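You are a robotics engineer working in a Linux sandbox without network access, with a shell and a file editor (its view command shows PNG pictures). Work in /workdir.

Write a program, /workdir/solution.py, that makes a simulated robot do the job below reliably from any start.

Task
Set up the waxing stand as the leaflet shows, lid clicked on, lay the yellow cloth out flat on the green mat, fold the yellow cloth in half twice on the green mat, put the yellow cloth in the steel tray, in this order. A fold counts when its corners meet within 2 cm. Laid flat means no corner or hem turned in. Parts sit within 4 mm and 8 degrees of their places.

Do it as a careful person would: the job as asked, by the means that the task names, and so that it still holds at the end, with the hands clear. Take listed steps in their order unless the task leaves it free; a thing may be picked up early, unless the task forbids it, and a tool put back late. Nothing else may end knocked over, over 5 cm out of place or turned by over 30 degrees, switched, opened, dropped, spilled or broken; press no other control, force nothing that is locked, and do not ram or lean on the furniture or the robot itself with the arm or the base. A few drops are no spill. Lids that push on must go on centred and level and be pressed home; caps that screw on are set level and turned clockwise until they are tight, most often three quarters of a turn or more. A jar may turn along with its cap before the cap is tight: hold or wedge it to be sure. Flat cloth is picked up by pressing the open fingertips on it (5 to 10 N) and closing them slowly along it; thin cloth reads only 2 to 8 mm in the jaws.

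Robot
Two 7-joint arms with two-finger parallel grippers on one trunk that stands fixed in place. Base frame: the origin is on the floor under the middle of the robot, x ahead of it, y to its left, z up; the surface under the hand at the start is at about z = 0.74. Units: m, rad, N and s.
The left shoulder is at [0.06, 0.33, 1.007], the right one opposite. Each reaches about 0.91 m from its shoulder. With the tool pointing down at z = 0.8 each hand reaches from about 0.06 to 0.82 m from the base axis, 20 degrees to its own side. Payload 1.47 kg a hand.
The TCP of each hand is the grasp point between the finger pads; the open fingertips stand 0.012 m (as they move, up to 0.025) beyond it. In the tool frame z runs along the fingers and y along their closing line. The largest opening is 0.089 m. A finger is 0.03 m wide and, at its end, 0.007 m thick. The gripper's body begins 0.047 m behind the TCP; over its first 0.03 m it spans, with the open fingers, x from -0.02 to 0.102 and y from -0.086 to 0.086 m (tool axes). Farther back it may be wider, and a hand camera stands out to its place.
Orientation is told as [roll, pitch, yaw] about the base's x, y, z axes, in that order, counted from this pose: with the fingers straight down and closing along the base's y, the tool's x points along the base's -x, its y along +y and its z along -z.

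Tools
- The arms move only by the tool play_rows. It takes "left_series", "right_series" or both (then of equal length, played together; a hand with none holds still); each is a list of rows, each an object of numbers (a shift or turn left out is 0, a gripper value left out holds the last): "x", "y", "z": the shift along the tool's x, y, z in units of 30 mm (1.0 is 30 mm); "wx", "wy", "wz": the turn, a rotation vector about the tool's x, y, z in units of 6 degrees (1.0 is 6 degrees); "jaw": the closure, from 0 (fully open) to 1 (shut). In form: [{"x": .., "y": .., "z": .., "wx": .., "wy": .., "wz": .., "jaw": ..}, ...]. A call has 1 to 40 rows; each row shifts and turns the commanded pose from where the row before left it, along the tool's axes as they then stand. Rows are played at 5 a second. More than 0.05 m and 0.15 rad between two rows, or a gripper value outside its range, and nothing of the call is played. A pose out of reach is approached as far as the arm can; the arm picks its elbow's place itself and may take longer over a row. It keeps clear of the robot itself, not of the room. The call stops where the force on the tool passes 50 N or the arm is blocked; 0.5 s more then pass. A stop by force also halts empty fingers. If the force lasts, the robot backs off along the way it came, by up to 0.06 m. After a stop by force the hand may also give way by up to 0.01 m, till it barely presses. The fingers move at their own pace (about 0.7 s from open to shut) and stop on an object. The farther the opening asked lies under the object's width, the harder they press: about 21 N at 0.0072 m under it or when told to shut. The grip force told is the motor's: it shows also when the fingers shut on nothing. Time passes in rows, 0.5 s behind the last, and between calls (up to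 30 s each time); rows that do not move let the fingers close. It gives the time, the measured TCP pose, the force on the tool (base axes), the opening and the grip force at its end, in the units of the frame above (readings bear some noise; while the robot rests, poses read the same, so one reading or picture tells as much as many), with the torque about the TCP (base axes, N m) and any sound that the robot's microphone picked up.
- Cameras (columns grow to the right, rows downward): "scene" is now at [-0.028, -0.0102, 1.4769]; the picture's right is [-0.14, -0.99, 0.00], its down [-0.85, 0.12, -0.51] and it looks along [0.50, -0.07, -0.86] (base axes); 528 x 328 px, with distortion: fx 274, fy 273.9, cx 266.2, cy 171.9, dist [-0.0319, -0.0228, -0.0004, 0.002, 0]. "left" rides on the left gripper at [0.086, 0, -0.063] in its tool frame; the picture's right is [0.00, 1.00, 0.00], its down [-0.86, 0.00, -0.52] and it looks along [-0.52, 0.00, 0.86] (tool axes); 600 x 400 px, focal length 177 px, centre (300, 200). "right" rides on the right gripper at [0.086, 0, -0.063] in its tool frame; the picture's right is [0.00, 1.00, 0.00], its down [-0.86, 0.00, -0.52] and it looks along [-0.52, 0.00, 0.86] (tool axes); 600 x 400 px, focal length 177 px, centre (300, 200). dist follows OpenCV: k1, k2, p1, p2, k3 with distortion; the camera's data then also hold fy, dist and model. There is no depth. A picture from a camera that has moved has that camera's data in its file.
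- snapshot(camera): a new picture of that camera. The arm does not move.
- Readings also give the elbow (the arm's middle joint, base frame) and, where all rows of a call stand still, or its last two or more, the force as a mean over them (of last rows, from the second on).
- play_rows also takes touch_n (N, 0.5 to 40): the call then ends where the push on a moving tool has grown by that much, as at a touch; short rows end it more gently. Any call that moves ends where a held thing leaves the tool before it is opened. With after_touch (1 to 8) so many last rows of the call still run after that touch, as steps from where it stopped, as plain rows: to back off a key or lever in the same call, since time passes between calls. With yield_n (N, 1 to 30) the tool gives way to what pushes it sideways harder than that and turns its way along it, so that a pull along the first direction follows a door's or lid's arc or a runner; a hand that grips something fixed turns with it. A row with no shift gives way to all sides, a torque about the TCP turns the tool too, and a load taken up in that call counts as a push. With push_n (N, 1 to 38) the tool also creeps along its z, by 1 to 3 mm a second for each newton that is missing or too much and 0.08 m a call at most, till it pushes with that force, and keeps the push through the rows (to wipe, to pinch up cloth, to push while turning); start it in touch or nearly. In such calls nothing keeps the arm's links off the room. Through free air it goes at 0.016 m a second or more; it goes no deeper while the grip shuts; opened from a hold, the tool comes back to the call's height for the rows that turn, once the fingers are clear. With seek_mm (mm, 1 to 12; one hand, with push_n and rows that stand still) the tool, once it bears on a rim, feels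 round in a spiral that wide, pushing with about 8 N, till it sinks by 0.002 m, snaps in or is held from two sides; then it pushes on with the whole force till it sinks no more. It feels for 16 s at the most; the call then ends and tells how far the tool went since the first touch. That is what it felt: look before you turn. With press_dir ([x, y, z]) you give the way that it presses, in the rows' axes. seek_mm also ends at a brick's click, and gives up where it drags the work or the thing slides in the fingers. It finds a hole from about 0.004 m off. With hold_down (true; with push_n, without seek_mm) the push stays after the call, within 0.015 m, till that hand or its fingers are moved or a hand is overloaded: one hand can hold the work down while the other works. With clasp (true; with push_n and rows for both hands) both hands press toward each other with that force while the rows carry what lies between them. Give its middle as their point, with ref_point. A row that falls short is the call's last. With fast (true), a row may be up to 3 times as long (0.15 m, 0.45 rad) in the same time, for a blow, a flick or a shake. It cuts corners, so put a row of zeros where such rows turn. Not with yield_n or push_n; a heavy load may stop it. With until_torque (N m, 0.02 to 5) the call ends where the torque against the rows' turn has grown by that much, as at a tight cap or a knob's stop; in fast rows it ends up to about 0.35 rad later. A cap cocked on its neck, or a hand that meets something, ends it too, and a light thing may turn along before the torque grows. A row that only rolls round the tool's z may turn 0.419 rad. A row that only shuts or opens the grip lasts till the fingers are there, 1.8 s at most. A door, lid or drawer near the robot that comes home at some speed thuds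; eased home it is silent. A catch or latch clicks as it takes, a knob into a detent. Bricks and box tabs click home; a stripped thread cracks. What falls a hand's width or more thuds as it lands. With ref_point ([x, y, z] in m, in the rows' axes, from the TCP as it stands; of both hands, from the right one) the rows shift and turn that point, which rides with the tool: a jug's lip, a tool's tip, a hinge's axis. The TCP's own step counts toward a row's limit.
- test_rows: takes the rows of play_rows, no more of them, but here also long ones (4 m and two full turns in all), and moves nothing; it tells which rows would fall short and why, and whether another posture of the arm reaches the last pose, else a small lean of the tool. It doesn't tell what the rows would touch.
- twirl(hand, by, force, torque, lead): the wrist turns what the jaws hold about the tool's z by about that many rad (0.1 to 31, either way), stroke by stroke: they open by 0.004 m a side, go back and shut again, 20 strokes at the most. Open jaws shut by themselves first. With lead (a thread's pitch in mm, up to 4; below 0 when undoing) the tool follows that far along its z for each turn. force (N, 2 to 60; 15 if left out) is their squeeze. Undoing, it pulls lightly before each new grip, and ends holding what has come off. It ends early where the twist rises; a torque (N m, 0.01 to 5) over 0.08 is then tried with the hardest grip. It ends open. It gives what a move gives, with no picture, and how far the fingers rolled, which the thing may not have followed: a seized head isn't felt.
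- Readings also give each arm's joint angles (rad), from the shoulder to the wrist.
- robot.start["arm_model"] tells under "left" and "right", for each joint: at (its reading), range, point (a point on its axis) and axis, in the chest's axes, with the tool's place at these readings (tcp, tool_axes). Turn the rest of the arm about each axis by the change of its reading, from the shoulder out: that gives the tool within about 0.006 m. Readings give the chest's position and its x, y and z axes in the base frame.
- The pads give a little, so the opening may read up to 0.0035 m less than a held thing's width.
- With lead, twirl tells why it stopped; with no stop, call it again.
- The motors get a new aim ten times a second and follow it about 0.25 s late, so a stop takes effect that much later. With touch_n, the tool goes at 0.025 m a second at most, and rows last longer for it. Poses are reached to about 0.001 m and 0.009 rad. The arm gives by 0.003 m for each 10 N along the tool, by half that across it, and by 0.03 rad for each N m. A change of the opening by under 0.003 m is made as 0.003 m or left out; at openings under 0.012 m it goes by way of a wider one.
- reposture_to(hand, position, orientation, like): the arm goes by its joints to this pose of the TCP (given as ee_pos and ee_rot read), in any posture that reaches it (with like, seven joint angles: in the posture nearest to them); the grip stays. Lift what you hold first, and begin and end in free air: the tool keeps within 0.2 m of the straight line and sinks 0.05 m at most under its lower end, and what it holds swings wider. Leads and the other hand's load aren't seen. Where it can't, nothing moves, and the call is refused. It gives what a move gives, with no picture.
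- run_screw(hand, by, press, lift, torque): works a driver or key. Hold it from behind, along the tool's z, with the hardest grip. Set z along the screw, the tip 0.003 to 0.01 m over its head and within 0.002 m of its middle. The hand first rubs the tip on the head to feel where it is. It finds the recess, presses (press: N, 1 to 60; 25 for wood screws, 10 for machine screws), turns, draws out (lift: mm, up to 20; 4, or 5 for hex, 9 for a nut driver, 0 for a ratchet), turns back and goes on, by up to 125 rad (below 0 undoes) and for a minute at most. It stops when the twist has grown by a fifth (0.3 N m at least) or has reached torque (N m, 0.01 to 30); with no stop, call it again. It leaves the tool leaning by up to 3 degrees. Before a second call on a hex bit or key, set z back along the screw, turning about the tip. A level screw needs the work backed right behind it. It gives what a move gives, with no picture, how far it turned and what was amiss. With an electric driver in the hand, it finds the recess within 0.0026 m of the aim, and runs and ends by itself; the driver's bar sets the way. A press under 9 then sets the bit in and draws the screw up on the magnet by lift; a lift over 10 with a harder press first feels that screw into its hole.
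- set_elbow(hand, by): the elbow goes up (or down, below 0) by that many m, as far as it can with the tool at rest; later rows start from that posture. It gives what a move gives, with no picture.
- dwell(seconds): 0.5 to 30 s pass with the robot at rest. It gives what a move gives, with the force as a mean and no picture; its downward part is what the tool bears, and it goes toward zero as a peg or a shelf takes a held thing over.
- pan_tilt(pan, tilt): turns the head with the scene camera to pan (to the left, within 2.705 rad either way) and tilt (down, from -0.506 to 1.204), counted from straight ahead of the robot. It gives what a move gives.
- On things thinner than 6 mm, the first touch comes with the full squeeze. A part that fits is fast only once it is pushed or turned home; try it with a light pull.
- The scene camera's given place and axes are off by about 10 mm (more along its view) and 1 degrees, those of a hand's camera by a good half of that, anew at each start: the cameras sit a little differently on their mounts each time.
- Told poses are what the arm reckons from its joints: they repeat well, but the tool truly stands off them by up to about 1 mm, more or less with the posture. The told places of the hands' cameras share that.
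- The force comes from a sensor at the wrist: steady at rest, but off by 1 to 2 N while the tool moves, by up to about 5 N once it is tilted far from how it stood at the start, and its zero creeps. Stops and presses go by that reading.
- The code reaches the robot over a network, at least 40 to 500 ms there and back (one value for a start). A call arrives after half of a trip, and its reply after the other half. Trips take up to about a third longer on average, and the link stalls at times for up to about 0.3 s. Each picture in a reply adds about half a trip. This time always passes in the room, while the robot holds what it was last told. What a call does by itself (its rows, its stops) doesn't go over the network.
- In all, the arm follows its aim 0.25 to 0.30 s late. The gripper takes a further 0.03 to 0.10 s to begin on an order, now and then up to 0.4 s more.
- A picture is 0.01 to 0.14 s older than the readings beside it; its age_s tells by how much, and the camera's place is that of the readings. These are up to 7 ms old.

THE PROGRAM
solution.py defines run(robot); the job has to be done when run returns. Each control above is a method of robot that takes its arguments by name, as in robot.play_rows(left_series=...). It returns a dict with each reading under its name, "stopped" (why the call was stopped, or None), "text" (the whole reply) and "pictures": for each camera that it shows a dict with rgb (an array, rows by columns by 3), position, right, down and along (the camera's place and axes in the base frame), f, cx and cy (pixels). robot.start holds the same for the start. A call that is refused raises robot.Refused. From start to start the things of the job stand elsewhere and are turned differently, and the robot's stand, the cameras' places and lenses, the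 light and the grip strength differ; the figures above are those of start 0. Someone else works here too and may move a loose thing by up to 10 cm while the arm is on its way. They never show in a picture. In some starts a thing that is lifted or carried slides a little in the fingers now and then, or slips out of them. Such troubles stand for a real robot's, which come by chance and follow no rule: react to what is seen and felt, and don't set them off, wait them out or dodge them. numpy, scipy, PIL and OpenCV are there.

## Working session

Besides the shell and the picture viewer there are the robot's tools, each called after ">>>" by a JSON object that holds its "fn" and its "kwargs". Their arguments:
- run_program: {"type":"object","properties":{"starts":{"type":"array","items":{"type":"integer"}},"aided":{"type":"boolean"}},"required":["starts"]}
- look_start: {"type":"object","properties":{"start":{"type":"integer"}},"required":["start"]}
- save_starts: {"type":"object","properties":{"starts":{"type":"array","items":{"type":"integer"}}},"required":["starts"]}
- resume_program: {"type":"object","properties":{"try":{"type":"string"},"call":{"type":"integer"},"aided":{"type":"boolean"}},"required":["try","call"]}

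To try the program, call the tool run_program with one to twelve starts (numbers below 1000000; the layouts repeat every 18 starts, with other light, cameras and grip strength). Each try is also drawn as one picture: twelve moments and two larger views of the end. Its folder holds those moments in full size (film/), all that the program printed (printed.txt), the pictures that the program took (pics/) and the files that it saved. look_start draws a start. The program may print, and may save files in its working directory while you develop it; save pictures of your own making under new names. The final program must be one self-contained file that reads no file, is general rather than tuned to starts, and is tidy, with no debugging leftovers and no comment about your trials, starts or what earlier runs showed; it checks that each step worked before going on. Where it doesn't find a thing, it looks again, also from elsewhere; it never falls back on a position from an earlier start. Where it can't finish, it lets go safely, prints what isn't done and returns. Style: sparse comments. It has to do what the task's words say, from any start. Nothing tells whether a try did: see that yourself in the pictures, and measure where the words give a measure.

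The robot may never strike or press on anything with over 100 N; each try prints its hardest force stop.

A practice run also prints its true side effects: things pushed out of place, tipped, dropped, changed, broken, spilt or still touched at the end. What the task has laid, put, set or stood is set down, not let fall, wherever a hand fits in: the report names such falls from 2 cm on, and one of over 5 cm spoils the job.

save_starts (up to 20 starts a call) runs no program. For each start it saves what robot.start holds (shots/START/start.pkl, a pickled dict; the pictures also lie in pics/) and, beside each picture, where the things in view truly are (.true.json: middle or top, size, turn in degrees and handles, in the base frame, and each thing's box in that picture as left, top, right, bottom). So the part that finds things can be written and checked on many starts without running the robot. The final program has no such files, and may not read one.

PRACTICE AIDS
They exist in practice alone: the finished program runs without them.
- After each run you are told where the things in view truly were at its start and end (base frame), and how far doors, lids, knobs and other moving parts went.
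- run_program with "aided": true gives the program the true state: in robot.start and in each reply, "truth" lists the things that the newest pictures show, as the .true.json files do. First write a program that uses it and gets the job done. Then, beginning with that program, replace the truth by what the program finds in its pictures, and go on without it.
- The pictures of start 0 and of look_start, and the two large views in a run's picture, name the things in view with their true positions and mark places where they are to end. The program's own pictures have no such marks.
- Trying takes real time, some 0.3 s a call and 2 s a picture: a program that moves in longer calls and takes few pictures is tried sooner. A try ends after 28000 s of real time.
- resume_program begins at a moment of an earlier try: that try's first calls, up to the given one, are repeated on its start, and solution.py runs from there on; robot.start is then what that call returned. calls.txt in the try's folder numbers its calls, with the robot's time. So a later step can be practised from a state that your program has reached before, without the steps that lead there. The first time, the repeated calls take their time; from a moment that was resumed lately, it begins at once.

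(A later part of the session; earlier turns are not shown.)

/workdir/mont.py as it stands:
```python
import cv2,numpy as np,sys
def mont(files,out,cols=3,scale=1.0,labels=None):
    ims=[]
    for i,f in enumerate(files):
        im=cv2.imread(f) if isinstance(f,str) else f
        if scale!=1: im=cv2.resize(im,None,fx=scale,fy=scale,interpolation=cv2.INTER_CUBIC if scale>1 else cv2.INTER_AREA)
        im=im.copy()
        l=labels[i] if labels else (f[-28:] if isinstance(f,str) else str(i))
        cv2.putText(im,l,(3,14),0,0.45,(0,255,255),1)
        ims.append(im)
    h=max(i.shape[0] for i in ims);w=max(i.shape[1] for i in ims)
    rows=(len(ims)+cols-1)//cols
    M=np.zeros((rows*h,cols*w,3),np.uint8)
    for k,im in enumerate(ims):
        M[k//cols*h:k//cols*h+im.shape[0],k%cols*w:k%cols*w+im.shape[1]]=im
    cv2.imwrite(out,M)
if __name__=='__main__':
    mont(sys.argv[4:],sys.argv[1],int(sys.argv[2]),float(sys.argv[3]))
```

```bash
cd /workdir; cat dev/motion.py dev/site.py
```

```text
import copy

import numpy as np
import cv2
from scipy import ndimage
from scipy.optimize import least_squares
from scipy.spatial.transform import Rotation

HANDS = ('left', 'right')
SIDE = {'left': 1, 'right': -1}
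SHOULDER = {h: np.array([0.06, 0.33 * s, 1.007]) for h, s in SIDE.items()}
FINGERS_DOWN = np.diag([-1.0, 1.0, -1.0])
OPENING = 0.089
ARM_SPAN = 0.63
UP = np.array([0.0, 0.0, 1.0])


class Trouble(Exception):
    pass


def rotvec(v):
    return Rotation.from_rotvec(v).as_matrix()


def heading(a):
    return np.array([np.cos(a), np.sin(a)])


def bearing(v):
    return float(np.arctan2(v[1], v[0]))


def wrap(a, period=2 * np.pi):
    return (a + period / 2) % period - period / 2


def unit(v):
    return np.asarray(v, float) / max(np.linalg.norm(v), 1e-9)


def at(xy, z):
    return np.array([xy[0], xy[1], z], float)


def jaw_for(width):
    return float(np.clip(1 - width / OPENING, 0, 1))


def fingertip(width):
    """How far the fingertips stand beyond the TCP."""
    return 0.012 + 0.013 * np.sqrt(max(0.0, 1 - (width / OPENING) ** 2))


def hand_boxes(width):
    """The gripper as boxes in the tool frame, each by two opposite corners; the first six are in its camera's view."""
    pad, tip = width / 2, fingertip(width)
    half = np.array([[(-0.015, pad, tip - 0.04), (0.015, pad + 0.008, tip)],
                     [(-0.016, pad, tip - 0.065), (0.016, pad + 0.021, tip - 0.038)],
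                     [(-0.02, pad * 0.8, -0.06), (0.02, 0.052 + 0.4 * width, tip - 0.056)]])
    rest = [[(-0.04, -0.056, -0.3), (0.04, 0.056, -0.045)], [(0.03, -0.025, -0.1), (0.115, 0.025, -0.052)],
            [(-0.06, -0.03, -0.12), (0, 0.03, -0.075)]]
    return np.sort(np.concatenate([half, half * [1, -1, 1], rest]), axis=1)


def box_corners(box):
    return np.array(np.meshgrid(*box.T)).reshape(3, -1).T


def hand_points(pose, width):
    """Points along the edges of the gripper's boxes."""
    points = []
    for box in hand_boxes(width):
        corners = box_corners(box)
        for i, j in zip(*np.nonzero(np.triu((corners[:, None] != corners).sum(-1) == 1))):
            points += list(np.linspace(corners[i], corners[j], 2 + int(np.linalg.norm(corners[i] - corners[j]) / 0.03)))
    return np.unique(points, axis=0) @ pose.R.T + pose.p


def clearance(pose, width, points):
    """The least distance of the gripper from a cloud of points."""
    local = ((points - pose.p) @ pose.R)[:, None]
    boxes = hand_boxes(width)
    outside = np.maximum(boxes[:, 0] - local, local - boxes[:, 1])
    return float(np.min(np.linalg.norm(np.maximum(outside, 0), axis=-1) + np.minimum(outside.max(-1), 0)))


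class Pose:
    """Place of the TCP, yaw (not wrapped) and lean: the way the fingers point off the plumb line, in rad."""

    def __init__(self, p, yaw, lean=(0.0, 0.0)):
        self.p, self.yaw, self.lean = np.array(p, float), float(yaw), np.array(lean, float)

    @property
    def R(self):
        return rotvec([self.lean[1], -self.lean[0], 0]) @ rotvec([0, 0, self.yaw]) @ FINGERS_DOWN

    @staticmethod
    def of(p, R, near):
        z = R[:, 2]
        lean = unit(z[:2]) * np.arccos(np.clip(-z[2], -1, 1))
        flat = rotvec([-lean[1], lean[0], 0]) @ R @ FINGERS_DOWN
        return Pose(p, near + wrap(bearing(flat[:2, 0]) - near), lean)

    def shifted(self, d):
        return Pose(self.p + d, self.yaw, self.lean)

    def raised(self, z):
        return Pose(at(self.p, z), self.yaw, self.lean)

    def toward(self, other, t):
        return Pose(self.p + t * (other.p - self.p), self.yaw + t * (other.yaw - self.yaw),
                    self.lean + t * (other.lean - self.lean))


def azimuth(hand, p):
    return bearing(np.asarray(p)[:2] - SHOULDER[hand][:2])


def stretch(hand, pose):
    """Distance from shoulder to wrist that the pose takes."""
    z = pose.R[:, 2]
    a = pose.p - 0.247 * z - SHOULDER[hand]
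    along = a @ z
    return float(np.hypot(along, np.linalg.norm(a - along * z) - 0.076))


def wrist_room(hand, p, yaw):
    """How far the last joint stays from its ends, in rad."""
    return np.pi - 0.09 - abs(SIDE[hand] * (yaw - azimuth(hand, p)) - np.pi)


def reaching(hand, p, yaw, way=None, most=0.9):
    """The pose at p that leans no more than the reach needs."""
    way = heading(azimuth(hand, p)) if way is None else way
    for lean in np.arange(0, most + 0.01, 0.02):
        pose = Pose(p, yaw, lean * way)
        if stretch(hand, pose) <= ARM_SPAN:
            break
    return pose


class Body:
    """Moves the arms and keeps the newest readings."""

    def __init__(self, robot):
        self.robot = robot
        self.state = dict(robot.start)
        self.aim = {h: self.pose(h) for h in HANDS}
        self.snaps = 0

    def call(self, name, **args):
        reply = getattr(self.robot, name)(**args)
        self.state.update({k: v for k, v in reply.items() if k != 'pictures'})
        self.snaps += any(line.startswith('heard') and ('snap' in line or 'click' in line)
                          for line in reply['text'].splitlines())
        return reply

    def pose(self, hand):
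        p = np.array(self.state[hand + '_ee_pos'])
        R = Rotation.from_euler('xyz', self.state[hand + '_ee_rot']).as_matrix() @ FINGERS_DOWN
        near = azimuth(hand, p) + SIDE[hand] * (self.state[hand + '_joint angles'][6] + np.pi)
        return Pose.of(p, R, near)

    def width(self, hand):
        return self.state[hand + '_gripper_width']

    def force(self, hand):
        return np.array(self.state[hand + '_force'])

    @staticmethod
    def rows_through(poses):
        rows = []
        for a, b in zip(poses, poses[1:]):
            shift = a.R.T @ (b.p - a.p) / 0.03
            turn = Rotation.from_matrix(a.R.T @ b.R).as_rotvec() / np.radians(6)
            rows.append(dict(zip(('x', 'y', 'z', 'wx', 'wy', 'wz'), map(float, (*shift, *turn)))))
        return rows

    def steps(self, routes, step):
        tracks = {h: [self.aim[h]] for h in routes}
        for leg in zip(*routes.values()):
            legs = {h: (tracks[h][-1], b) for h, b in zip(routes, leg)}
            n = max(max(np.linalg.norm(b.p - a.p) / step,
                        np.hypot(b.yaw - a.yaw, np.linalg.norm(b.lean - a.lean)) / 0.135)
                    for a, b in legs.values())
            n = max(1, int(np.ceil(n - 1e-6)))
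            for h, (a, b) in legs.items():
                tracks[h] += [a.toward(b, (i + 1) / n) for i in range(n)]
        return tracks

    def follow(self, routes, step=0.045, jaw=None, rest=0, **options):
        """Takes the hands through their lists of poses; tells whether they got to the end."""
        tracks = self.steps(routes, step)
        for track in tracks.values():
            track += [track[-1]] * rest
        count = len(next(iter(tracks.values()))) - 1
        for i in range(0, count, 40):
            series = {}
            for h, track in tracks.items():
                rows = series[h + '_series'] = self.rows_through(track[i:i + 41])
                closure = jaw.get(h) if isinstance(jaw, dict) else jaw
                if closure is not None:
                    rows[0]['jaw'] = float(closure)
            reply = self.call('play_rows', **series, **options)
            arrived = not reply['stopped']
            for h, track in tracks.items():
                goal, now = track[min(i + 40, count)], self.pose(h)
                near = np.linalg.norm(now.p - goal.p) < 0.004 and np.linalg.norm(now.R - goal.R) < 0.06
                self.aim[h] = goal if near and not reply['stopped'] else now
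                arrived = arrived and near
            if not arrived:
                return False
        return True

    def go(self, hand, *poses, **options):
        return self.follow({hand: poses}, **options)

    def grip(self, hands, closures, **options):
        rows = [{'jaw': float(c)} for c in closures]
        reply = self.call('play_rows', **{h + '_series': rows for h in hands}, **options)
        if 'push_n' in options:
            self.aim.update({h: self.pose(h) for h in hands})
        return reply


MAT = Shape(rectangle(MAT_SIDE, MAT_SIDE), MAT_TOP, 'green', 0.15, cell=0.007, yaws=(-0.8, 0.8))
PLATE = Shape(rectangle(0.25, 0.1), 0.748, 'bright', 0.3, cell=0.004)
LEAFLET = Shape(rectangle(0.03, 0.42), 0.745, 'bright', 0.4, cell=0.005, sides=(1, 2, 3), yaws=(-0.7, 0.7))
TRAY = Shape(rectangle(0.218, 0.218), 0.765, 'pale', 0.11, cell=0.003, yaws=(-np.pi / 4, np.pi / 4))
TRAY.cues = [('pale', (-0.5, 1, -0.5))]
CAMERA = np.array([0.086, 0, -0.063])
PARK = {h: Pose([0.34, 0.42 * s, 1.06], 2.6 * s) for h, s in SIDE.items()}
PARK_JOINTS = [-0.3, -0.3, 0.0, 2.3, 0.0, 1.1, -0.85]


def prism(outline, place, low, high):
    points = along_outline(outline, 0.008)[0]
    heights = np.linspace(low, high, int((high - low) / 0.012) + 2)
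    return placed(np.concatenate([level(points, z) for z in heights]), place)


def strain(hand, pose):
    """What a pose costs the arm; infinite out of reach."""
    span = stretch(hand, pose)
    if not 0.135 < span < ARM_SPAN or wrist_room(hand, pose.p, pose.yaw) < 0.12:
        return np.inf
    return 40 * max(0, 0.19 - span) + 20 * max(0, span - 0.6) + 2.5 * np.linalg.norm(pose.lean)


def own_yaw(hand, p, yaw):
    """The same yaw, counted as the hand's last joint can take it."""
    middle = azimuth(hand, p) + SIDE[hand] * np.pi
    return middle + wrap(yaw - middle)


def drawn_in(hand, pose):
    while stretch(hand, pose) > ARM_SPAN:
        pose = pose.shifted(at(-0.005 * heading(azimuth(hand, pose.p)), 0))
    return pose


class Site:
    """What is known of the table, and moves that keep clear of it."""

    def __init__(self, body):
        self.body = body
        self.mounts = {}
        self.obstacles = {}
        self.mat = self.leaflet = None

    def cloud(self, but=()):
        return np.concatenate([[[0, 0, 0]]] + [c for name, c in self.obstacles.items() if name not in but])

    def room(self, pose, width, cloud):
        corners = np.concatenate([box_corners(box) for box in hand_boxes(width)[[1, 2, 4, 5, 6, 7, 8]]])
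        near = cloud[np.linalg.norm(cloud - pose.p + 0.1 * pose.R[:, 2], axis=1) < 0.25]
        above = np.min(corners @ pose.R[2]) + pose.p[2] - TABLE
        return min(above, clearance(pose, width, near)) if len(near) else above

    def other_hand(self, hand):
        other = HANDS[hand == 'left']
        pose = self.body.aim[other]
        wrist = pose.p - 0.27 * pose.R[:, 2]
        arm = np.linspace(wrist, self.body.state[other + '_elbow'], 8)[:, None] + 0.06 * np.r_[np.eye(3), -np.eye(3)]
        return np.r_[hand_points(pose, self.body.width(other)), arm.reshape(-1, 3)]

    def route(self, hand, goal, floor, width, but=()):
        """The lowest clear way up, across and down."""
        here, cloud = self.body.aim[hand], np.r_[self.cloud(but), self.other_hand(hand)]
        options = []
        for rise in np.arange(0, 0.2, 0.03):
            a, b = (drawn_in(hand, p.raised(max(p.p[2], floor + rise))) for p in (here, goal))
            for share in (0.5, 0.0, 1.0):
                middle = a.toward(b, share)
                middle = drawn_in(hand, Pose((a.p + b.p) / 2, middle.yaw, middle.lean))
                poses = [p.toward(q, t) for p, q in ((a, middle), (middle, b)) for t in np.linspace(0, 1, 7)]
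                room = min(self.room(p, width, cloud) for p in poses)
                sound = all(stretch(hand, p) > 0.135 and wrist_room(hand, p.p, p.yaw) > 0 for p in poses)
                options.append((min(room, 0.02) - (not sound), -len(options), [a, middle, b, goal]))
                if options[-1][0] >= 0.02:
                    return options[-1][2]
        return max(options)[2]

    def tuck(self, hand):
        elbow = np.array(self.body.state[hand + '_elbow'])[:2] - SHOULDER[hand][:2]
        if abs(elbow @ heading(azimuth(hand, self.body.aim[hand].p) + np.pi / 2)) > 0.07:
            self.body.call('set_elbow', hand=hand, by=0.2)

    def unwind(self, hand):
        """Takes an empty arm whose wrist has flipped over back to its usual posture."""
        body, pose = self.body, PARK[hand]
        if body.state[hand + '_joint angles'][5] < 0:
            log('STAGE unwind', hand, np.round(body.state[hand + '_joint angles'], 2))
            body.go(hand, drawn_in(hand, body.aim[hand].raised(pose.p[2])))
            body.call('reposture_to', hand=hand, position=pose.p.tolist(), like=PARK_JOINTS,
                      orientation=[0.0, 0.0, pose.yaw])
            body.aim[hand] = body.pose(hand)

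    def travel(self, hand, goal, floor=0.86, jaw=None, but=(), **options):
        body = self.body
        width = body.width(hand) if jaw is None else max(body.width(hand), OPENING * (1 - jaw))
        self.tuck(hand)
        arrived = body.go(hand, *self.route(hand, goal, floor, width, but), jaw=jaw, rest=2, **options)
        self.tuck(hand)
        return arrived

    def park(self, *hands):
        for hand in hands:
            self.travel(hand, PARK[hand], floor=0.95)

    def look(self, camera):
        view = View(self.body.call('snapshot', camera=camera)['pictures'][camera], self.mounts.get(camera, np.zeros(6)))
        if camera in HANDS:
            pose = self.body.pose(camera)
            for box in [*hand_boxes(self.body.width(camera))[:6], np.array([(-0.03, -0.056, -0.056), (0.032, 0.056, -0.045)])]:
                view.hide(box_corners(box) @ pose.R.T + pose.p)
        return view

    def viewpoint(self, hand, point, yaw=None, lean=None, behind=0.0):
        """A pose that brings the hand's camera to the point or as near to it as may be."""
        cloud, way = np.r_[self.cloud(), self.other_hand(hand)], heading(azimuth(hand, point))
        wish = self.body.aim[hand].yaw if yaw is None else own_yaw(hand, point, yaw)
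        options = []
        for turn in np.arange(-3, 3.1, 0.25):
            for tilt in [0 * way, 0.2 * way, 0.4 * way] if lean is None else [lean]:
                for back in (0, 0.02, 0.05, 0.1, 0.15, 0.2, 0.3, -0.05, -0.1):
                    pose = Pose(point, wish + turn, tilt)
                    pose = pose.shifted(at(-back * way, 0) - pose.R @ (CAMERA - [behind, 0, 0]))
                    cost = strain(hand, pose) + 25 * abs(back) + abs(turn) * (0.3 if yaw is None else 4)
                    options.append((cost, len(options), pose))
        for cost, _, pose in sorted(options):
            if np.isfinite(cost) and self.room(pose, OPENING, cloud) > 0.02:
                return pose
        raise Trouble('found no place to look from')

    def look_from(self, hand, point, yaw=None, lean=None, jaw=None, behind=0.0):
        self.unwind(hand)
        self.travel(hand, self.viewpoint(hand, point, yaw, lean, behind), jaw=jaw)
        return self.look(hand)

    def find_mat(self):
        self.body.follow({h: [self.body.aim[h].raised(max(1.03, self.body.aim[h].p[2]))] for h in HANDS}, jaw=1)
        self.park(*HANDS)
        for head in (None, (0, 1.0), (0.4, 0.9), (-0.4, 0.9), (0, 0.7)):
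            if head:
                self.body.call('pan_tilt', pan=head[0], tilt=head[1])
            view = self.look('scene')
            for place in MAT.search([view], (0.25, -0.5), (0.85, 0.5)):
                self.mat, share = MAT.fit([view], place)
                if share > 0.4:
                    return
        raise Trouble('the green mat is not to be seen')

    def calibrate(self, camera, views):
        """Finds how a camera really sits, from the mat's edges in its pictures."""
        x = np.r_[np.zeros(6), self.mat]
        doubt = np.r_[[0.02] * 3, [0.01] * 3, [0.02, 0.02, 0.05] if camera in HANDS else [1e-5] * 3]

        def misfit(y, seen):
            for view in views:
                view.set_mount(y[:6])
            return np.r_[MAT.misfit(views, seen, y[6:]), (y - np.r_[np.zeros(6), self.mat]) / doubt]

        for reach in (25, 8, 3, 2):
            seen = [MAT.sightings(view, x[6:], reach, all_sides=True) for view in views]
            x = least_squares(misfit, x, loss='cauchy', f_scale=reach / 6, x_scale=doubt, args=(seen,)).x
            off = misfit(x, seen)[:-9]
        if np.sum(np.abs(off) < 1) < 100 * len(views):
            return False
        self.mounts[camera], self.mat = x[:6], x[6:]
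        return True

    def study_mat(self, hand):
        side, views = SIDE[hand], []
        for attempt in range(2):
            for ahead, aside, height, yaw, lean in ((0.05, 0.2, 0.28, 3.1, 0), (0.05, -0.05, 0.2, 3.1, 0),
                                                    (-0.1, -0.1, 0.25, 1.6, 0), (0.0, -0.05, 0.25, 1.6, 0.4),
                                                    (-0.1, 0.1, 0.3, 0.3, 0)):
                point = at(self.mat[:2] + [ahead, side * aside], TABLE + height + 0.03 * attempt)
                views.append(self.look_from(hand, point, side * yaw, np.array([0, -side * lean]), jaw=1))
            if self.calibrate(hand, views):
                return views
        raise Trouble(f'the {hand} camera does not show the mat clearly')

    def note_leaflet(self, views):
        for place in LEAFLET.search(views, self.mat[:2] + [0.1, -0.3], self.mat[:2] + [0.45, 0.7]):
            across, up = np.meshgrid(np.linspace(-0.22, 0.22, 23), np.linspace(0, 1, 18))
            sheet = np.stack([0.193 * up - 0.018, across, TABLE + 0.268 * up], -1).reshape(-1, 3)
            self.leaflet, self.obstacles['leaflet'] = place, placed(sheet, place)

    def behind_leaflet(self, xy):
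        if self.leaflet is None:
            return np.zeros(xy.shape[:-1], bool)
        ahead, aside = np.moveaxis(turned(xy - self.leaflet[:2], -self.leaflet[2]), -1, 0)
        return (ahead > -0.02) & (np.abs(aside) < 0.21 + 0.2 * ahead)
```

```bash
cd /workdir; cat dev/log.py dev/run_cloth.py dev/run_exp.py dev/run_stand.py st.sh mk.sh; diff dev/cloth_v10.py dev/cloth.py | head -80
```

```text
LOG = open('log.txt', 'w')
np.set_printoptions(precision=4, suppress=True, linewidth=200)
BODY = []
def log(*a):
    print('%6.1f' % (BODY[0].state['clock'] if BODY else 0), '#%d' % COUNT[0], *[str(x).replace('np.float64', '').replace('array', '').replace('\n ', '') if not isinstance(x, str) else x for x in a], file=LOG, flush=True)
COUNT = [0]
ELB = {}
def elbow_off(b, h):
    return float(SIDE[h] * (np.array(b.state[h + '_elbow'])[:2] - SHOULDER[h][:2]) @ heading(azimuth(h, b.state[h + '_ee_pos']) + np.pi / 2))
_init, _call = Body.__init__, Body.call
def init(s, robot):
    _init(s, robot); BODY.append(s)
def call(s, name, **k):
    COUNT[0] += 1
    o = _call(s, name, **k)
    for h in HANDS:
        e = elbow_off(s, h)
        if abs(e) > 0.09 and abs(e - ELB.get(h, 0)) > 0.03: log('   elbow', h, round(e, 2), name)
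        if abs(e - ELB.get(h, 0)) > 0.03: ELB[h] = e
    extra = [l for l in o['text'].split('\n') if l and not any(l.startswith(w) for w in ('clock', 'left_', 'right_', 'chest', 'head', 'left joints', 'right joints', 'pictures', 'taken'))]
    extra = [e for e in extra if 'changed by as much' not in e and 'stops so far' not in e and not (name == 'set_elbow' and 'out of reach' in e)]
    if extra: log('   >>', name, [e[:200] for e in extra])
    return o
Body.__init__, Body.call = init, call
def true(name):
    return [t for t in BODY[0].state.get('truth', []) if name in t['name']]
def truth(stand, part, tag):
    b = BODY[0]
    if 'truth' not in b.state: return
    if tag != 'set': b.call('snapshot', camera='left')
    key = {'pot': 'wax pot', 'billet': 'sample billet'}.get(part.name, part.name.split()[-1])
    T = true(key)
    if T:
        p = b.pose('left').p
        t = min(T, key=lambda t: np.linalg.norm(t['centre'] - p))
        s = stand.seat(part.seat)
        log('   TRUE', tag, part.name, 'rel tcp', ((t['centre'] - p) * 1000).round(1), 'rel seat', ((t['centre'][:2] - s[:2]) * 1000).round(1), 'z', t['foot_top_z'], 'tilt', t['tilt'], 'yaw', round(np.degrees(wrap(np.radians(t['yaw']) - s[2], np.pi))))
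import pickle
def own():
    c = true('yellow cloth')
    return np.array(c[0]['own_corners']) if c else None
def cloth_truth(tag=''):
    c = true('yellow cloth')
    if c:
        o = own()
        log('   TRUE', tag, c[0]['own_corners'], 'open', c[0]['lies_open'], 'top', c[0]['top_z'], 'd01 12 23 30 02 13', [round(1000 * np.linalg.norm(o[i] - o[j])) for i, j in ((0, 1), (1, 2), (2, 3), (3, 0), (0, 2), (1, 3))])
SHOWN = [0]
def show(seen, *points):
    im = np.repeat(seen.mask[..., None].astype(np.uint8) * 120, 3, 2)
    def px(p): return tuple(int(v) for v in np.rint((np.asarray(p)[:2] - seen.plan.xy[0, 0]) / seen.plan.cell)[::-1])
    for p in points: cv2.circle(im, px(p), 4, (0, 255, 0), 1)
    if own() is not None:
        for p in own(): cv2.circle(im, px(p), 3, (0, 0, 255), -1)
    SHOWN[0] += 1
    cv2.imwrite('sil_%02d.png' % SHOWN[0], im[::-1, ::-1])
def checkpoint(site, tag):
    pickle.dump({k: v for k, v in vars(site).items() if k != 'body'}, open('site.pkl', 'wb'))
    log('CHECKPOINT', tag)
def resume(robot, run):
    b = Body(robot); site = Site(b)
    vars(site).update(pickle.load(open(f'/workdir/runs/{run}/site.pkl', 'rb')))
    return b, site, Cloth(site)
def refresh(cam='scene'):
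    BODY[0].call('snapshot', camera=cam)
def guarded(f):
    def run(robot):
        try: f(robot)
        except Exception:
            import traceback; log('CRASH', traceback.format_exc()[-700:])
    return run
def variant():
    n = int(open('/workdir/dev/variant').read()); open('/workdir/dev/variant', 'w').write(str(n + 1)); log('VARIANT', n); return n
def stage(tag):
    c = true('yellow cloth')
    if c:
        o = own(); D = lambda i, j, n=3: round(1000 * np.linalg.norm((o[i] - o[j])[:n]))
        P = [(0, 1), (1, 2), (2, 3), (3, 0), (0, 2), (1, 3)]
        log('STAGE', tag, 'open', c[0]['lies_open'], [D(*p) for p in P], 'xy', [D(*p, 2) for p in P] if c[0]['lies_open'] < 0.6 else '', 'z', ((o[:, 2] - 0.744) * 1000).round().astype(int).tolist(), 'top', round(1000 * (c[0]['top_z'] - 0.744)))
def verbose(*hands):
    inner = Body.call
    def call(s, name, **k):
        o = inner(s, name, **k)
        if name != 'snapshot':
            for h in hands:
                p = s.pose(h); log('    ', name[:4], 'push' if 'push_n' in k else '', h[0], p.p, round(p.yaw, 2), p.lean.round(2), 'q', np.round(s.state[h + '_joint angles'], 2), 'F', s.force(h), 'st', round(stretch(h, p), 3))
        return o
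    Body.call = call
START = [0]
def calibrated(robot):
    import glob, json, os
    START[0] = int(os.getcwd().split('start')[1])
    for d in sorted(glob.glob('/workdir/runs/09[05-9]_start*') + glob.glob('/workdir/runs/1[0-9][0-9]_start*')):
        f = d + '/pics/000_left.json'
        if os.path.exists(f) and os.path.exists(d + '/site.pkl') and np.allclose(json.load(open(f))['position'], robot.start['pictures']['left']['position'], atol=2e-4):
            b, site, c = resume(robot, d.split('/')[-1]); checkpoint(site, 'cached ' + d[-12:])
            b.follow({h: [b.aim[h].raised(max(1.03, b.aim[h].p[2]))] for h in HANDS}, jaw=1); site.park(*HANDS)
            return b, site, c
    b = Body(robot); site = Site(b)
    site.find_mat()
    views = site.study_mat('left'); site.note_leaflet(views); site.park('left')
    site.study_mat('right'); site.park('right'); checkpoint(site, 'calibrated')
    return b, site, Cloth(site)
LIMIT = [1e9]
@guarded
def run(robot):
    LIMIT[0]=560
    b,site,c=calibrated(robot)
    LIMIT[0]+=b.state['clock']
    c.finish(); log('STAGE DONE')
@guarded
def run(robot):
    b,site,c=calibrated(robot)
    log('PARKED',[np.round(b.state[h+'_joint angles'],2) for h in HANDS])
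    k=[0,1,2,3,5,8,9,10,11,13,15,17].index(START[0]); seen=None
    for count in range(2):
        c.attempt(c.open_up,count>0); seen=c.survey(); stage('rough')
        if seen.share>0.6: break
    for i in range(3):
        if b.state['clock']>400: break
        kind=(k+i)%4
        ok=c.attempt(c.spread,seen,kind); seen=c.survey(); stage('spread%d'%kind)
        if not ok: return
    if b.state['clock']>440: return
    seen=c.smooth(seen)
    if c.is_flat(seen):
        seen,ok=c.fold_twice(seen)
        if ok: c.put_away(seen)
def run(robot):
    b=Body(robot);site=Site(b)
    site.find_mat();log('mat',site.mat)
    views=site.study_mat('left');log('mat',site.mat,site.mounts)
    st=Stand(site);st.survey(views);log('mat',site.mat,site.mounts,'leaflet',site.leaflet,'plate',st.plate,st.loose)
    st.set_up()
    site.park('left');site.look('scene')
for d in $(ls -d runs/$1_start* | sort -t t -k4 -n); do [ -n "$2" ] && ! echo " $2 " | grep -q " ${d##*start} " && continue; python3 - $d "${3:-zzzz}" <<'PY'
import re,sys
out=[];reach=0
for l in open(sys.argv[1]+'/log.txt'):
    w=l.split()
    if len(w)<3 or re.search(sys.argv[2],l): continue
    if 'out of reach' in l: reach+=1; continue
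    t=None
    if w[2]=='STAGE':
        k=w[3]
        m=re.search(r'open ([\d.]+) (\[.*?\]).*top (-?\d+)',l)
        if k in('drawn','opened','rocked','down'): continue
        if m:
            o,D,top=m.group(1),eval(m.group(2)),m.group(3)
            if k=='iron': t='i%s/%s'%(o[1:] if o[0]=='0' else o,top)
            elif k=='fold1': t='\n  %s F1 %s %s'%(w[1],o,sorted(D)[:2])
            elif k in('fold2','tray'): t='%s %s max%d'%(k.upper(),o,max(D))
            else: t=('\n  %s '%w[1] if k=='rough' else '')+'%s %s/%s'%(k,o,top)
        else: t=' '.join(w[3:]).replace('. ',' ').replace('.]',']')
    elif w[2]=='flat?': t=re.sub(r'\s+',' ',' '.join(w[2:]).replace('. ',' ').replace('.]',']'))
    elif w[2]=='CRASH': t='CRASH'
    elif 'Error' in l or 'Trouble:' in l: t=l.strip()[-90:]
    elif 'force' in l and '>>' in l: t='FORCE'
    if t:
        if reach: out.append('<reach x%d>'%reach); reach=0
        out.append(t)
print('==',sys.argv[1][5:],' '.join(out))
PY
done
#!/bin/bash
cd /workdir; cat dev/motion.py dev/vision.py dev/site.py dev/stand.py $(ls dev/cloth.py 2>/dev/null) dev/log.py > solution.py; cat >> solution.py
python3 -m py_compile solution.py
130c130
<         self.tray, self.whereabouts, self.pinched, self.rounds = None, None, {}, 7
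---
>         self.tray, self.whereabouts, self.landed, self.pinched, self.slack = None, None, {}, {}, 0.0
148a149,150
>         for hand in HANDS:
>             self.site.unwind(hand)
260a263
>         self.landed.update({h: self.body.aim[h] for h in pinches})
261a265,267
>         for hand in [h for h in pinches if self.body.width(h) > 0.012]:
>             self.site.tuck(hand)
>             self.drag({hand: np.zeros(2)}, {hand: np.linspace(jaw_for(self.body.width(hand)), 1, 7)[1:]}, push)
273c279
<         goals = {h: self.pinched[h].shifted(at(p.middle - self.fingertips(h), 0.004)) for h, p in pinches.items()}
---
>         goals = {h: self.landed[h].shifted(0.004 * UP) for h in pinches}
282c288
<     def gather(self, pinches, push, firm=0.0014, wider=0.044):
---
>     def gather(self, pinches, push, firm=0.0014):
285,286c291,292
<         for _ in range(2):
<             weak = {h: Pinch.around(self.fingertips(h), p.way, wider) for h, p in pinches.items() if self.body.width(h) < firm}
---
>         for wider in (0.003, 0.006):
>             weak = {h: Pinch.around(p.middle, p.way, p.width + wider) for h, p in pinches.items() if self.body.width(h) < firm}
326,327c332,333
<     def view_heap(self):
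<         """Finds the cloth, and at first the tray that it lies in."""
---
>     def view_heap(self, z=TABLE + 0.015):
>         """Finds the cloth, and the tray too if the cloth lies at it."""
331,333c337,339
<             for place in TRAY.search([view], point - 0.12, point + 0.12) if self.tray is None else []:
<                 self.tray = place
<             seen = Silhouette([view], point, 0.27, TABLE + 0.015, least=0.45)
---
>             if self.tray is None or self.over_rim(point)[0] < 0.03:
>                 self.tray = next(iter(TRAY.search([view], point - 0.12, point + 0.12)), self.tray)
>             seen = Silhouette([view], point, 0.27, z, least=0.45)
337,338c343,345
<         if not seen:
<             raise Trouble('the yellow cloth is not to be seen')
---
>         if not seen or self.tray is None:
>             raise Trouble(f'the {"steel tray" if seen else "yellow cloth"} is not to be seen')
>         self.whereabouts = seen.centre
421c428
<                 gap -= 0.006
---
>                 gap -= 0.005
482c489
<     def spread(self, seen, lean=0.9):
---
>     def spread(self, seen, kind=0):
486,488c493,495
<         outward = np.array([self.end, 0])
<         stop = self.end * (CLOTH / 2 - FLAP - 0.03)
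<         gap = self.lay(-0.2 * self.end, stop - 0.04 * self.end, CLOTH - FLAP - 0.004, CLOTH - 0.02, YAWS)
---
>         outward, nearer = np.array([self.end, 0]), np.interp(self.centre[0], (0.58, 0.62), (0, 0.012))
>         stop = self.end * (CLOTH / 2 - FLAP - 0.03) - nearer
>         gap = self.lay(-0.2 * self.end - nearer, stop - 0.04 * self.end, CLOTH - FLAP - 0.004, CLOTH - 0.008, YAWS)
490,491c497,506
<         for on, above, tilt in ((0.008, 0.036, lean), (-0.004, 0.014, lean), (-0.004, 0, 0)):
<             self.carry({h: [drawn_in(h, swung(p, tilt * outward).shifted(at(on * outward, above)))] for h, p in low.items()}, step=0.01)
---
>         path = [((0.01, 0.024, 0.6), (-0.016, 0.014, 0.6), (-0.034, 0.002, 0.6), (-0.004, 0, 0)),
>                 ((0.01, 0.02, 0), (-0.016, 0.011, 0), (-0.034, 0, 0), (-0.004, 0, 0)),
>                 ((0.008, 0.03, 0.9), (-0.014, 0.014, 0.9), (-0.026, 0, 0), (-0.004, 0, 0)),
>                 ((0.008, 0.03, 0.9), (-0.006, 0.014, 0.9), (-0.018, 0, 0))][kind]
>         for share in np.arange(1, 0, -0.04):
>             routes = {h: [swung(p, share * lean * outward).shifted(at(on * outward, z)) for on, z, lean in path] for h, p in low.items()}
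>             if all(stretch(h, p) < ARM_SPAN for h in HANDS for p in routes[h]):
>                 break
>         log('landing share', round(share, 2))
>         self.carry(routes, step=0.01)
494c509
<         self.drag({h: 0.016 * outward + [0, side * 0.004] for h, side in SIDE.items()}, {h: [jaw] * 4 for h in HANDS}, 7)
```

```bash
cd /workdir; cat sr.py; ./st.sh 111; ./st.sh 110
```

```text
import sys,glob,cv2,pickle,numpy as np
from mont import mont
from sv import *
# sr.py cols scale run ... ; every survey pair of a (resumed) run, laid flat
def lay(d,fs):
    S=pickle.load(open(d+'/site.pkl','rb')); plan=Plan(S['mat'][:2]-0.22,S['mat'][:2]+0.22,0.001); tot=0;W=0
    for f in fs:
        cam=f.split('_')[-1][:-4]; v=View(pic(f),S['mounts'].get(cam,np.zeros(6)))
        laid=np.stack([plan.of(v,np.ascontiguousarray(v.rgb[...,i]),0.745) for i in (2,1,0)],-1)
        w=(np.isfinite(laid[...,0])/np.linalg.norm(level(plan.xy,0.745)-v.position,axis=-1)**40)[...,None]
        tot=tot+w*np.nan_to_num(laid);W=W+w
    im=(tot/np.maximum(W,1e-9))[::-1,::-1]
    return np.ascontiguousarray(np.clip(im*220/np.percentile(im,97),0,255).astype(np.uint8))
ims=[];names=[]
for a in sys.argv[3:]:
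    r,_,sel=a.partition(':'); d=glob.glob('runs/'+(r.replace('_','_start') if '_' in r else r+'_*'))[0]
    fs=sorted(f for f in glob.glob(d+'/pics/*.png') if not f.split('/')[-1].startswith('000'))
    n=lambda f:int(f.split('/')[-1].split('_')[0])
    pairs=[(f,g) for f,g in zip(fs,fs[1:]) if f.endswith('left.png') and g.endswith('right.png') and n(g)==n(f)+1 and abs(pic(f)['position'][2]-1.02)<0.03 and abs(pic(g)['position'][2]-1.02)<0.03]
    for k in ([int(k) for k in sel.split(',')] if sel else range(len(pairs))):
        if -len(pairs)<=k<len(pairs): ims.append(lay(d,pairs[k])); names.append(f'{r}:{k}')
mont(ims,'v/a.png',int(sys.argv[1]),float(sys.argv[2]),names)
== 111_start0 missed open_up 
  #54 rough 0.27/51 
  #141 rough 0.86/9 spread0 0.95/16 spread1 0.83/34
== 111_start1 
  #88 rough 0.82/20 spread1 0.89/20 spread2 0.87/25 spread3 0.84/24
== 111_start10 
  #69 rough 0.8/14 spread3 0.92/22 spread0 0.81/22 spread1 0.75/24
== 111_start11 
  #90 rough 0.83/12 spread0 0.94/15 spread1 0.86/22 spread2 0.86/26
== 111_start13 slipped open_up the cloth slipped out of the fingers 
  #67 rough 0.56/34 slipped open_up the hands are in the way of each other 
  #142 rough 0.47/53 missed spread spread1 0.47/53
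== 111_start15 
  #67 rough 0.81/15 spread2 0.86/19 spread3 0.85/26 spread0 0.79/29
== 111_start17 
  #93 rough 0.83/16 spread3 0.93/15 spread0 0.82/18 spread1 0.84/26
== 111_start2 
  #70 rough 0.87/8 spread2 0.89/19 spread3 0.86/15 spread0 0.77/32
== 111_start3 slipped open_up the hands are in the way of each other 
  #85 rough 0.34/44 
  #173 rough 0.7/26
== 111_start5 
  #70 rough 0.85/6 spread0 0.93/12 spread1 0.88/23 spread2 0.83/28
== 111_start8 missed open_up 
  #59 rough 0.22/41 
  #146 rough 0.86/12 spread1 0.83/24 spread2 0.82/25
== 111_start9 
  #87 rough 0.86/20 spread2 0.92/22 spread3 0.89/27 spread0 0.86/29
== 110_start0 
  #87 rough 0.82/15 spread 0.92/24 i.92/24 i.93/23 i.96/20 i.96/18 flat? 0.988 [ 9 10 4 3] [[-1 14 -0][ 6 -3 -6]] True 
  #179 rough 0.91/25 spread 0.93/22 i.93/22 i.97/21 i.97/13 flat? 1.003 [3 8 3 5] [[ 2 4 6][ 0 -5 -8]] True 
  #267 F1 0.5 [1, 4] over [ 6 6 10 5] 0.524 <reach x4> FOLD2 0.09 max44 over [ -64 -27 -137 6] 0.119 CRASH
== 110_start1 
  #96 rough 0.88/11 spread 0.96/12 i.97/11 i.98/10 i.99/8 flat? 1.012 [3 5 7 3] [[ 5 4 -3][-4 -4 1]] False 
  #176 rough 0.88/25 spread 0.97/12 i.97/12 i.98/11 i.99/10 flat? 1.01 [4 3 5 2] [[ 6 6 -1][-6 -5 -1]] False 
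  #254 rough 0.9/21 CRASH
== 110_start10 
  #69 rough 0.79/24 spread 0.96/12 i.98/11 i1.0/6 flat? 1.015 [3 4 4 6] [[-0 -0 -1][-0 -3 -5]] True 
  #141 F1 0.51 [7, 8] over [1 5 9 5] 0.52 FOLD2 0.26 max20 over [-3 5 8 -2] 0.263 TRAY 0.26 max20 rim -20 over [-1 8 5 -7] 0.256 DONE
== 110_start11 
  #70 rough 0.82/14 spread 0.93/21 i.94/19 i.95/19 i.95/18 flat? 0.988 [3 4 9 9] [[10 11 2][-7 -6 6]] True missed fold_once 
  #155 F1 0.9 [285, 287] 
  #172 rough 0.88/25 spread 0.92/21 i.92/21 i.94/19 i.94/17 i.95/17 flat? 0.982 [5 5 7 5] [[ 16 17 5][-12 -9 -0]] True 
  #255 rough 0.89/25 CRASH
== 110_start15 
  #80 rough 0.81/15 spread 0.92/22 i.93/22 i.93/21 i.93/21 i.93/20 flat? 0.971 [3 4 9 7] [[23 14 6][-5 -6 11]] True 
  #163 rough 0.88/25 spread 0.91/22 i.93/20 i.93/19 i.94/18 i.94/18 flat? 0.978 [4 4 6 5] [[15 12 10][-8 -6 0]] True 
  #252 rough 0.86/26 spread 0.93/23 flat? 0.958 [ 3 5 11 9] [[28 21 7][-9 -6 10]] True CRASH
== 110_start17 
  #93 rough 0.78/12 spread 0.97/11 i.97/10 i.98/10 i.98/10 flat? 0.993 [3 3 3 7] [[ 9 6 9][-3 -4 3]] False 
  #171 rough 0.87/22 spread 0.97/12 i.97/11 i.97/12 i.99/10 i.99/8 flat? 0.977 [3 3 1 5] [[15 7 11][-2 -4 -2]] False 
  #258 rough 0.9/22 spread 0.94/16 i.94/16 i.94/16 i.95/15 i.95/15 flat? 0.97 [ 4 3 11 14] [[12 16 6][-3 -3 16]] False CRASH
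== 110_start2 
  #71 rough 0.82/13 spread 0.96/13 i.98/13 i1.0/6 flat? 1.018 [3 4 5 4] [[-0 -0 -2][-3 -3 -5]] True 
  #146 F1 0.51 [1, 3] over [ 0 5 10 6] 0.516 FOLD2 0.26 max25 over [ 0 12 1 -1] 0.263 TRAY 0.27 max14 rim -18 over [-1 7 6 -9] 0.259 DONE
== 110_start3 
  #71 rough 0.82/12 spread 0.96/14 i.97/15 i.98/12 i.98/12 flat? 1.0 [3 4 6 9] [[ 4 4 2][-3 -4 2]] True 
  #156 F1 0.5 [5, 6] over [ 4 6 10 5] 0.522 missed fold_again FOLD2 0.49 max303 over [-5 4 -8 0] 0.497 FOLD2 0.25 max68 over [ 6 3 -2 -0] 0.268 <reach x6> TRAY 0.27 max26 rim -2 over [-4 -7 11 -8] 0.256 DONE
== 110_start5 
  #70 rough 0.82/7 spread 0.98/10 i.99/7 flat? 1.013 [3 5 5 5] [[-1 2 1][-2 -3 -7]] True 
  #129 F1 0.51 [1, 3] over [1 4 7 5] 0.514 FOLD2 0.26 max33 over [-1 11 16 1] 0.267 <reach x3> slipped open_up the hand does not get to the cloth <reach x1> 
  #181 rough 0.26/21 missed spread spread 0.26/21 missed turn_round <reach x37> missed open_up <reach x2> 
  #267 rough 0.19/53 missed spread spread 0.19/53 missed turn_round <reach x16> slipped open_up the hand does not get to the cloth <reach x1> 
  #332 rough 0.4/43 CRASH
== 110_start7 missed open_up 
  #79 rough 0.23/46 missed spread spread 0.23/46 missed turn_round 
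  #147 rough 0.34/31 missed spread spread 0.34/31 missed turn_round 
  #257 rough 0.78/36 spread 0.9/21 i.91/22 i.91/22 i.92/22 i.92/22 CRASH
== 110_start8 
  #89 rough 0.83/13 spread 0.94/24 i.94/22 i.95/22 i.97/20 flat? 0.972 [3 4 6 6] [[ 5 6 4][-1 -2 10]] True missed fold_once 
  #173 F1 0.91 [282, 289] 
  #190 rough 0.88/25 spread 0.97/12 i.99/11 i1.0/8 flat? 1.014 [4 2 5 5] [[-0 -0 2][-4 -4 -5]] True 
  #258 F1 0.51 [2, 4] over [1 6 7 4] 0.517 FOLD2 0.26 max15 over [-0 4 3 5] 0.261 CRASH
== 110_start9 
  #84 rough 0.83/15 spread 0.97/20 i.96/20 i1.0/17 i1.0/17 i1.0/12 flat? 1.02 [6 7 6 2] [[-3 -1 0][-3 -3 -3]] True 
  #184 F1 0.51 [2, 6] over [ 3 5 10 9] 0.526 <reach x4> FOLD2 0.1 max40 over [ -40 -74 -106 -81] 0.093 <reach x1> CRASH <run_path>.Trouble: the yellow cloth is not to be seen
```

```bash
cd /workdir; python3 sr.py 4 0.9 111_0:2 111_11:1 111_5:1 111_17:1 110_11:1 110_15:1 110_2:1 110_5:1
```

```text
(no output)
```

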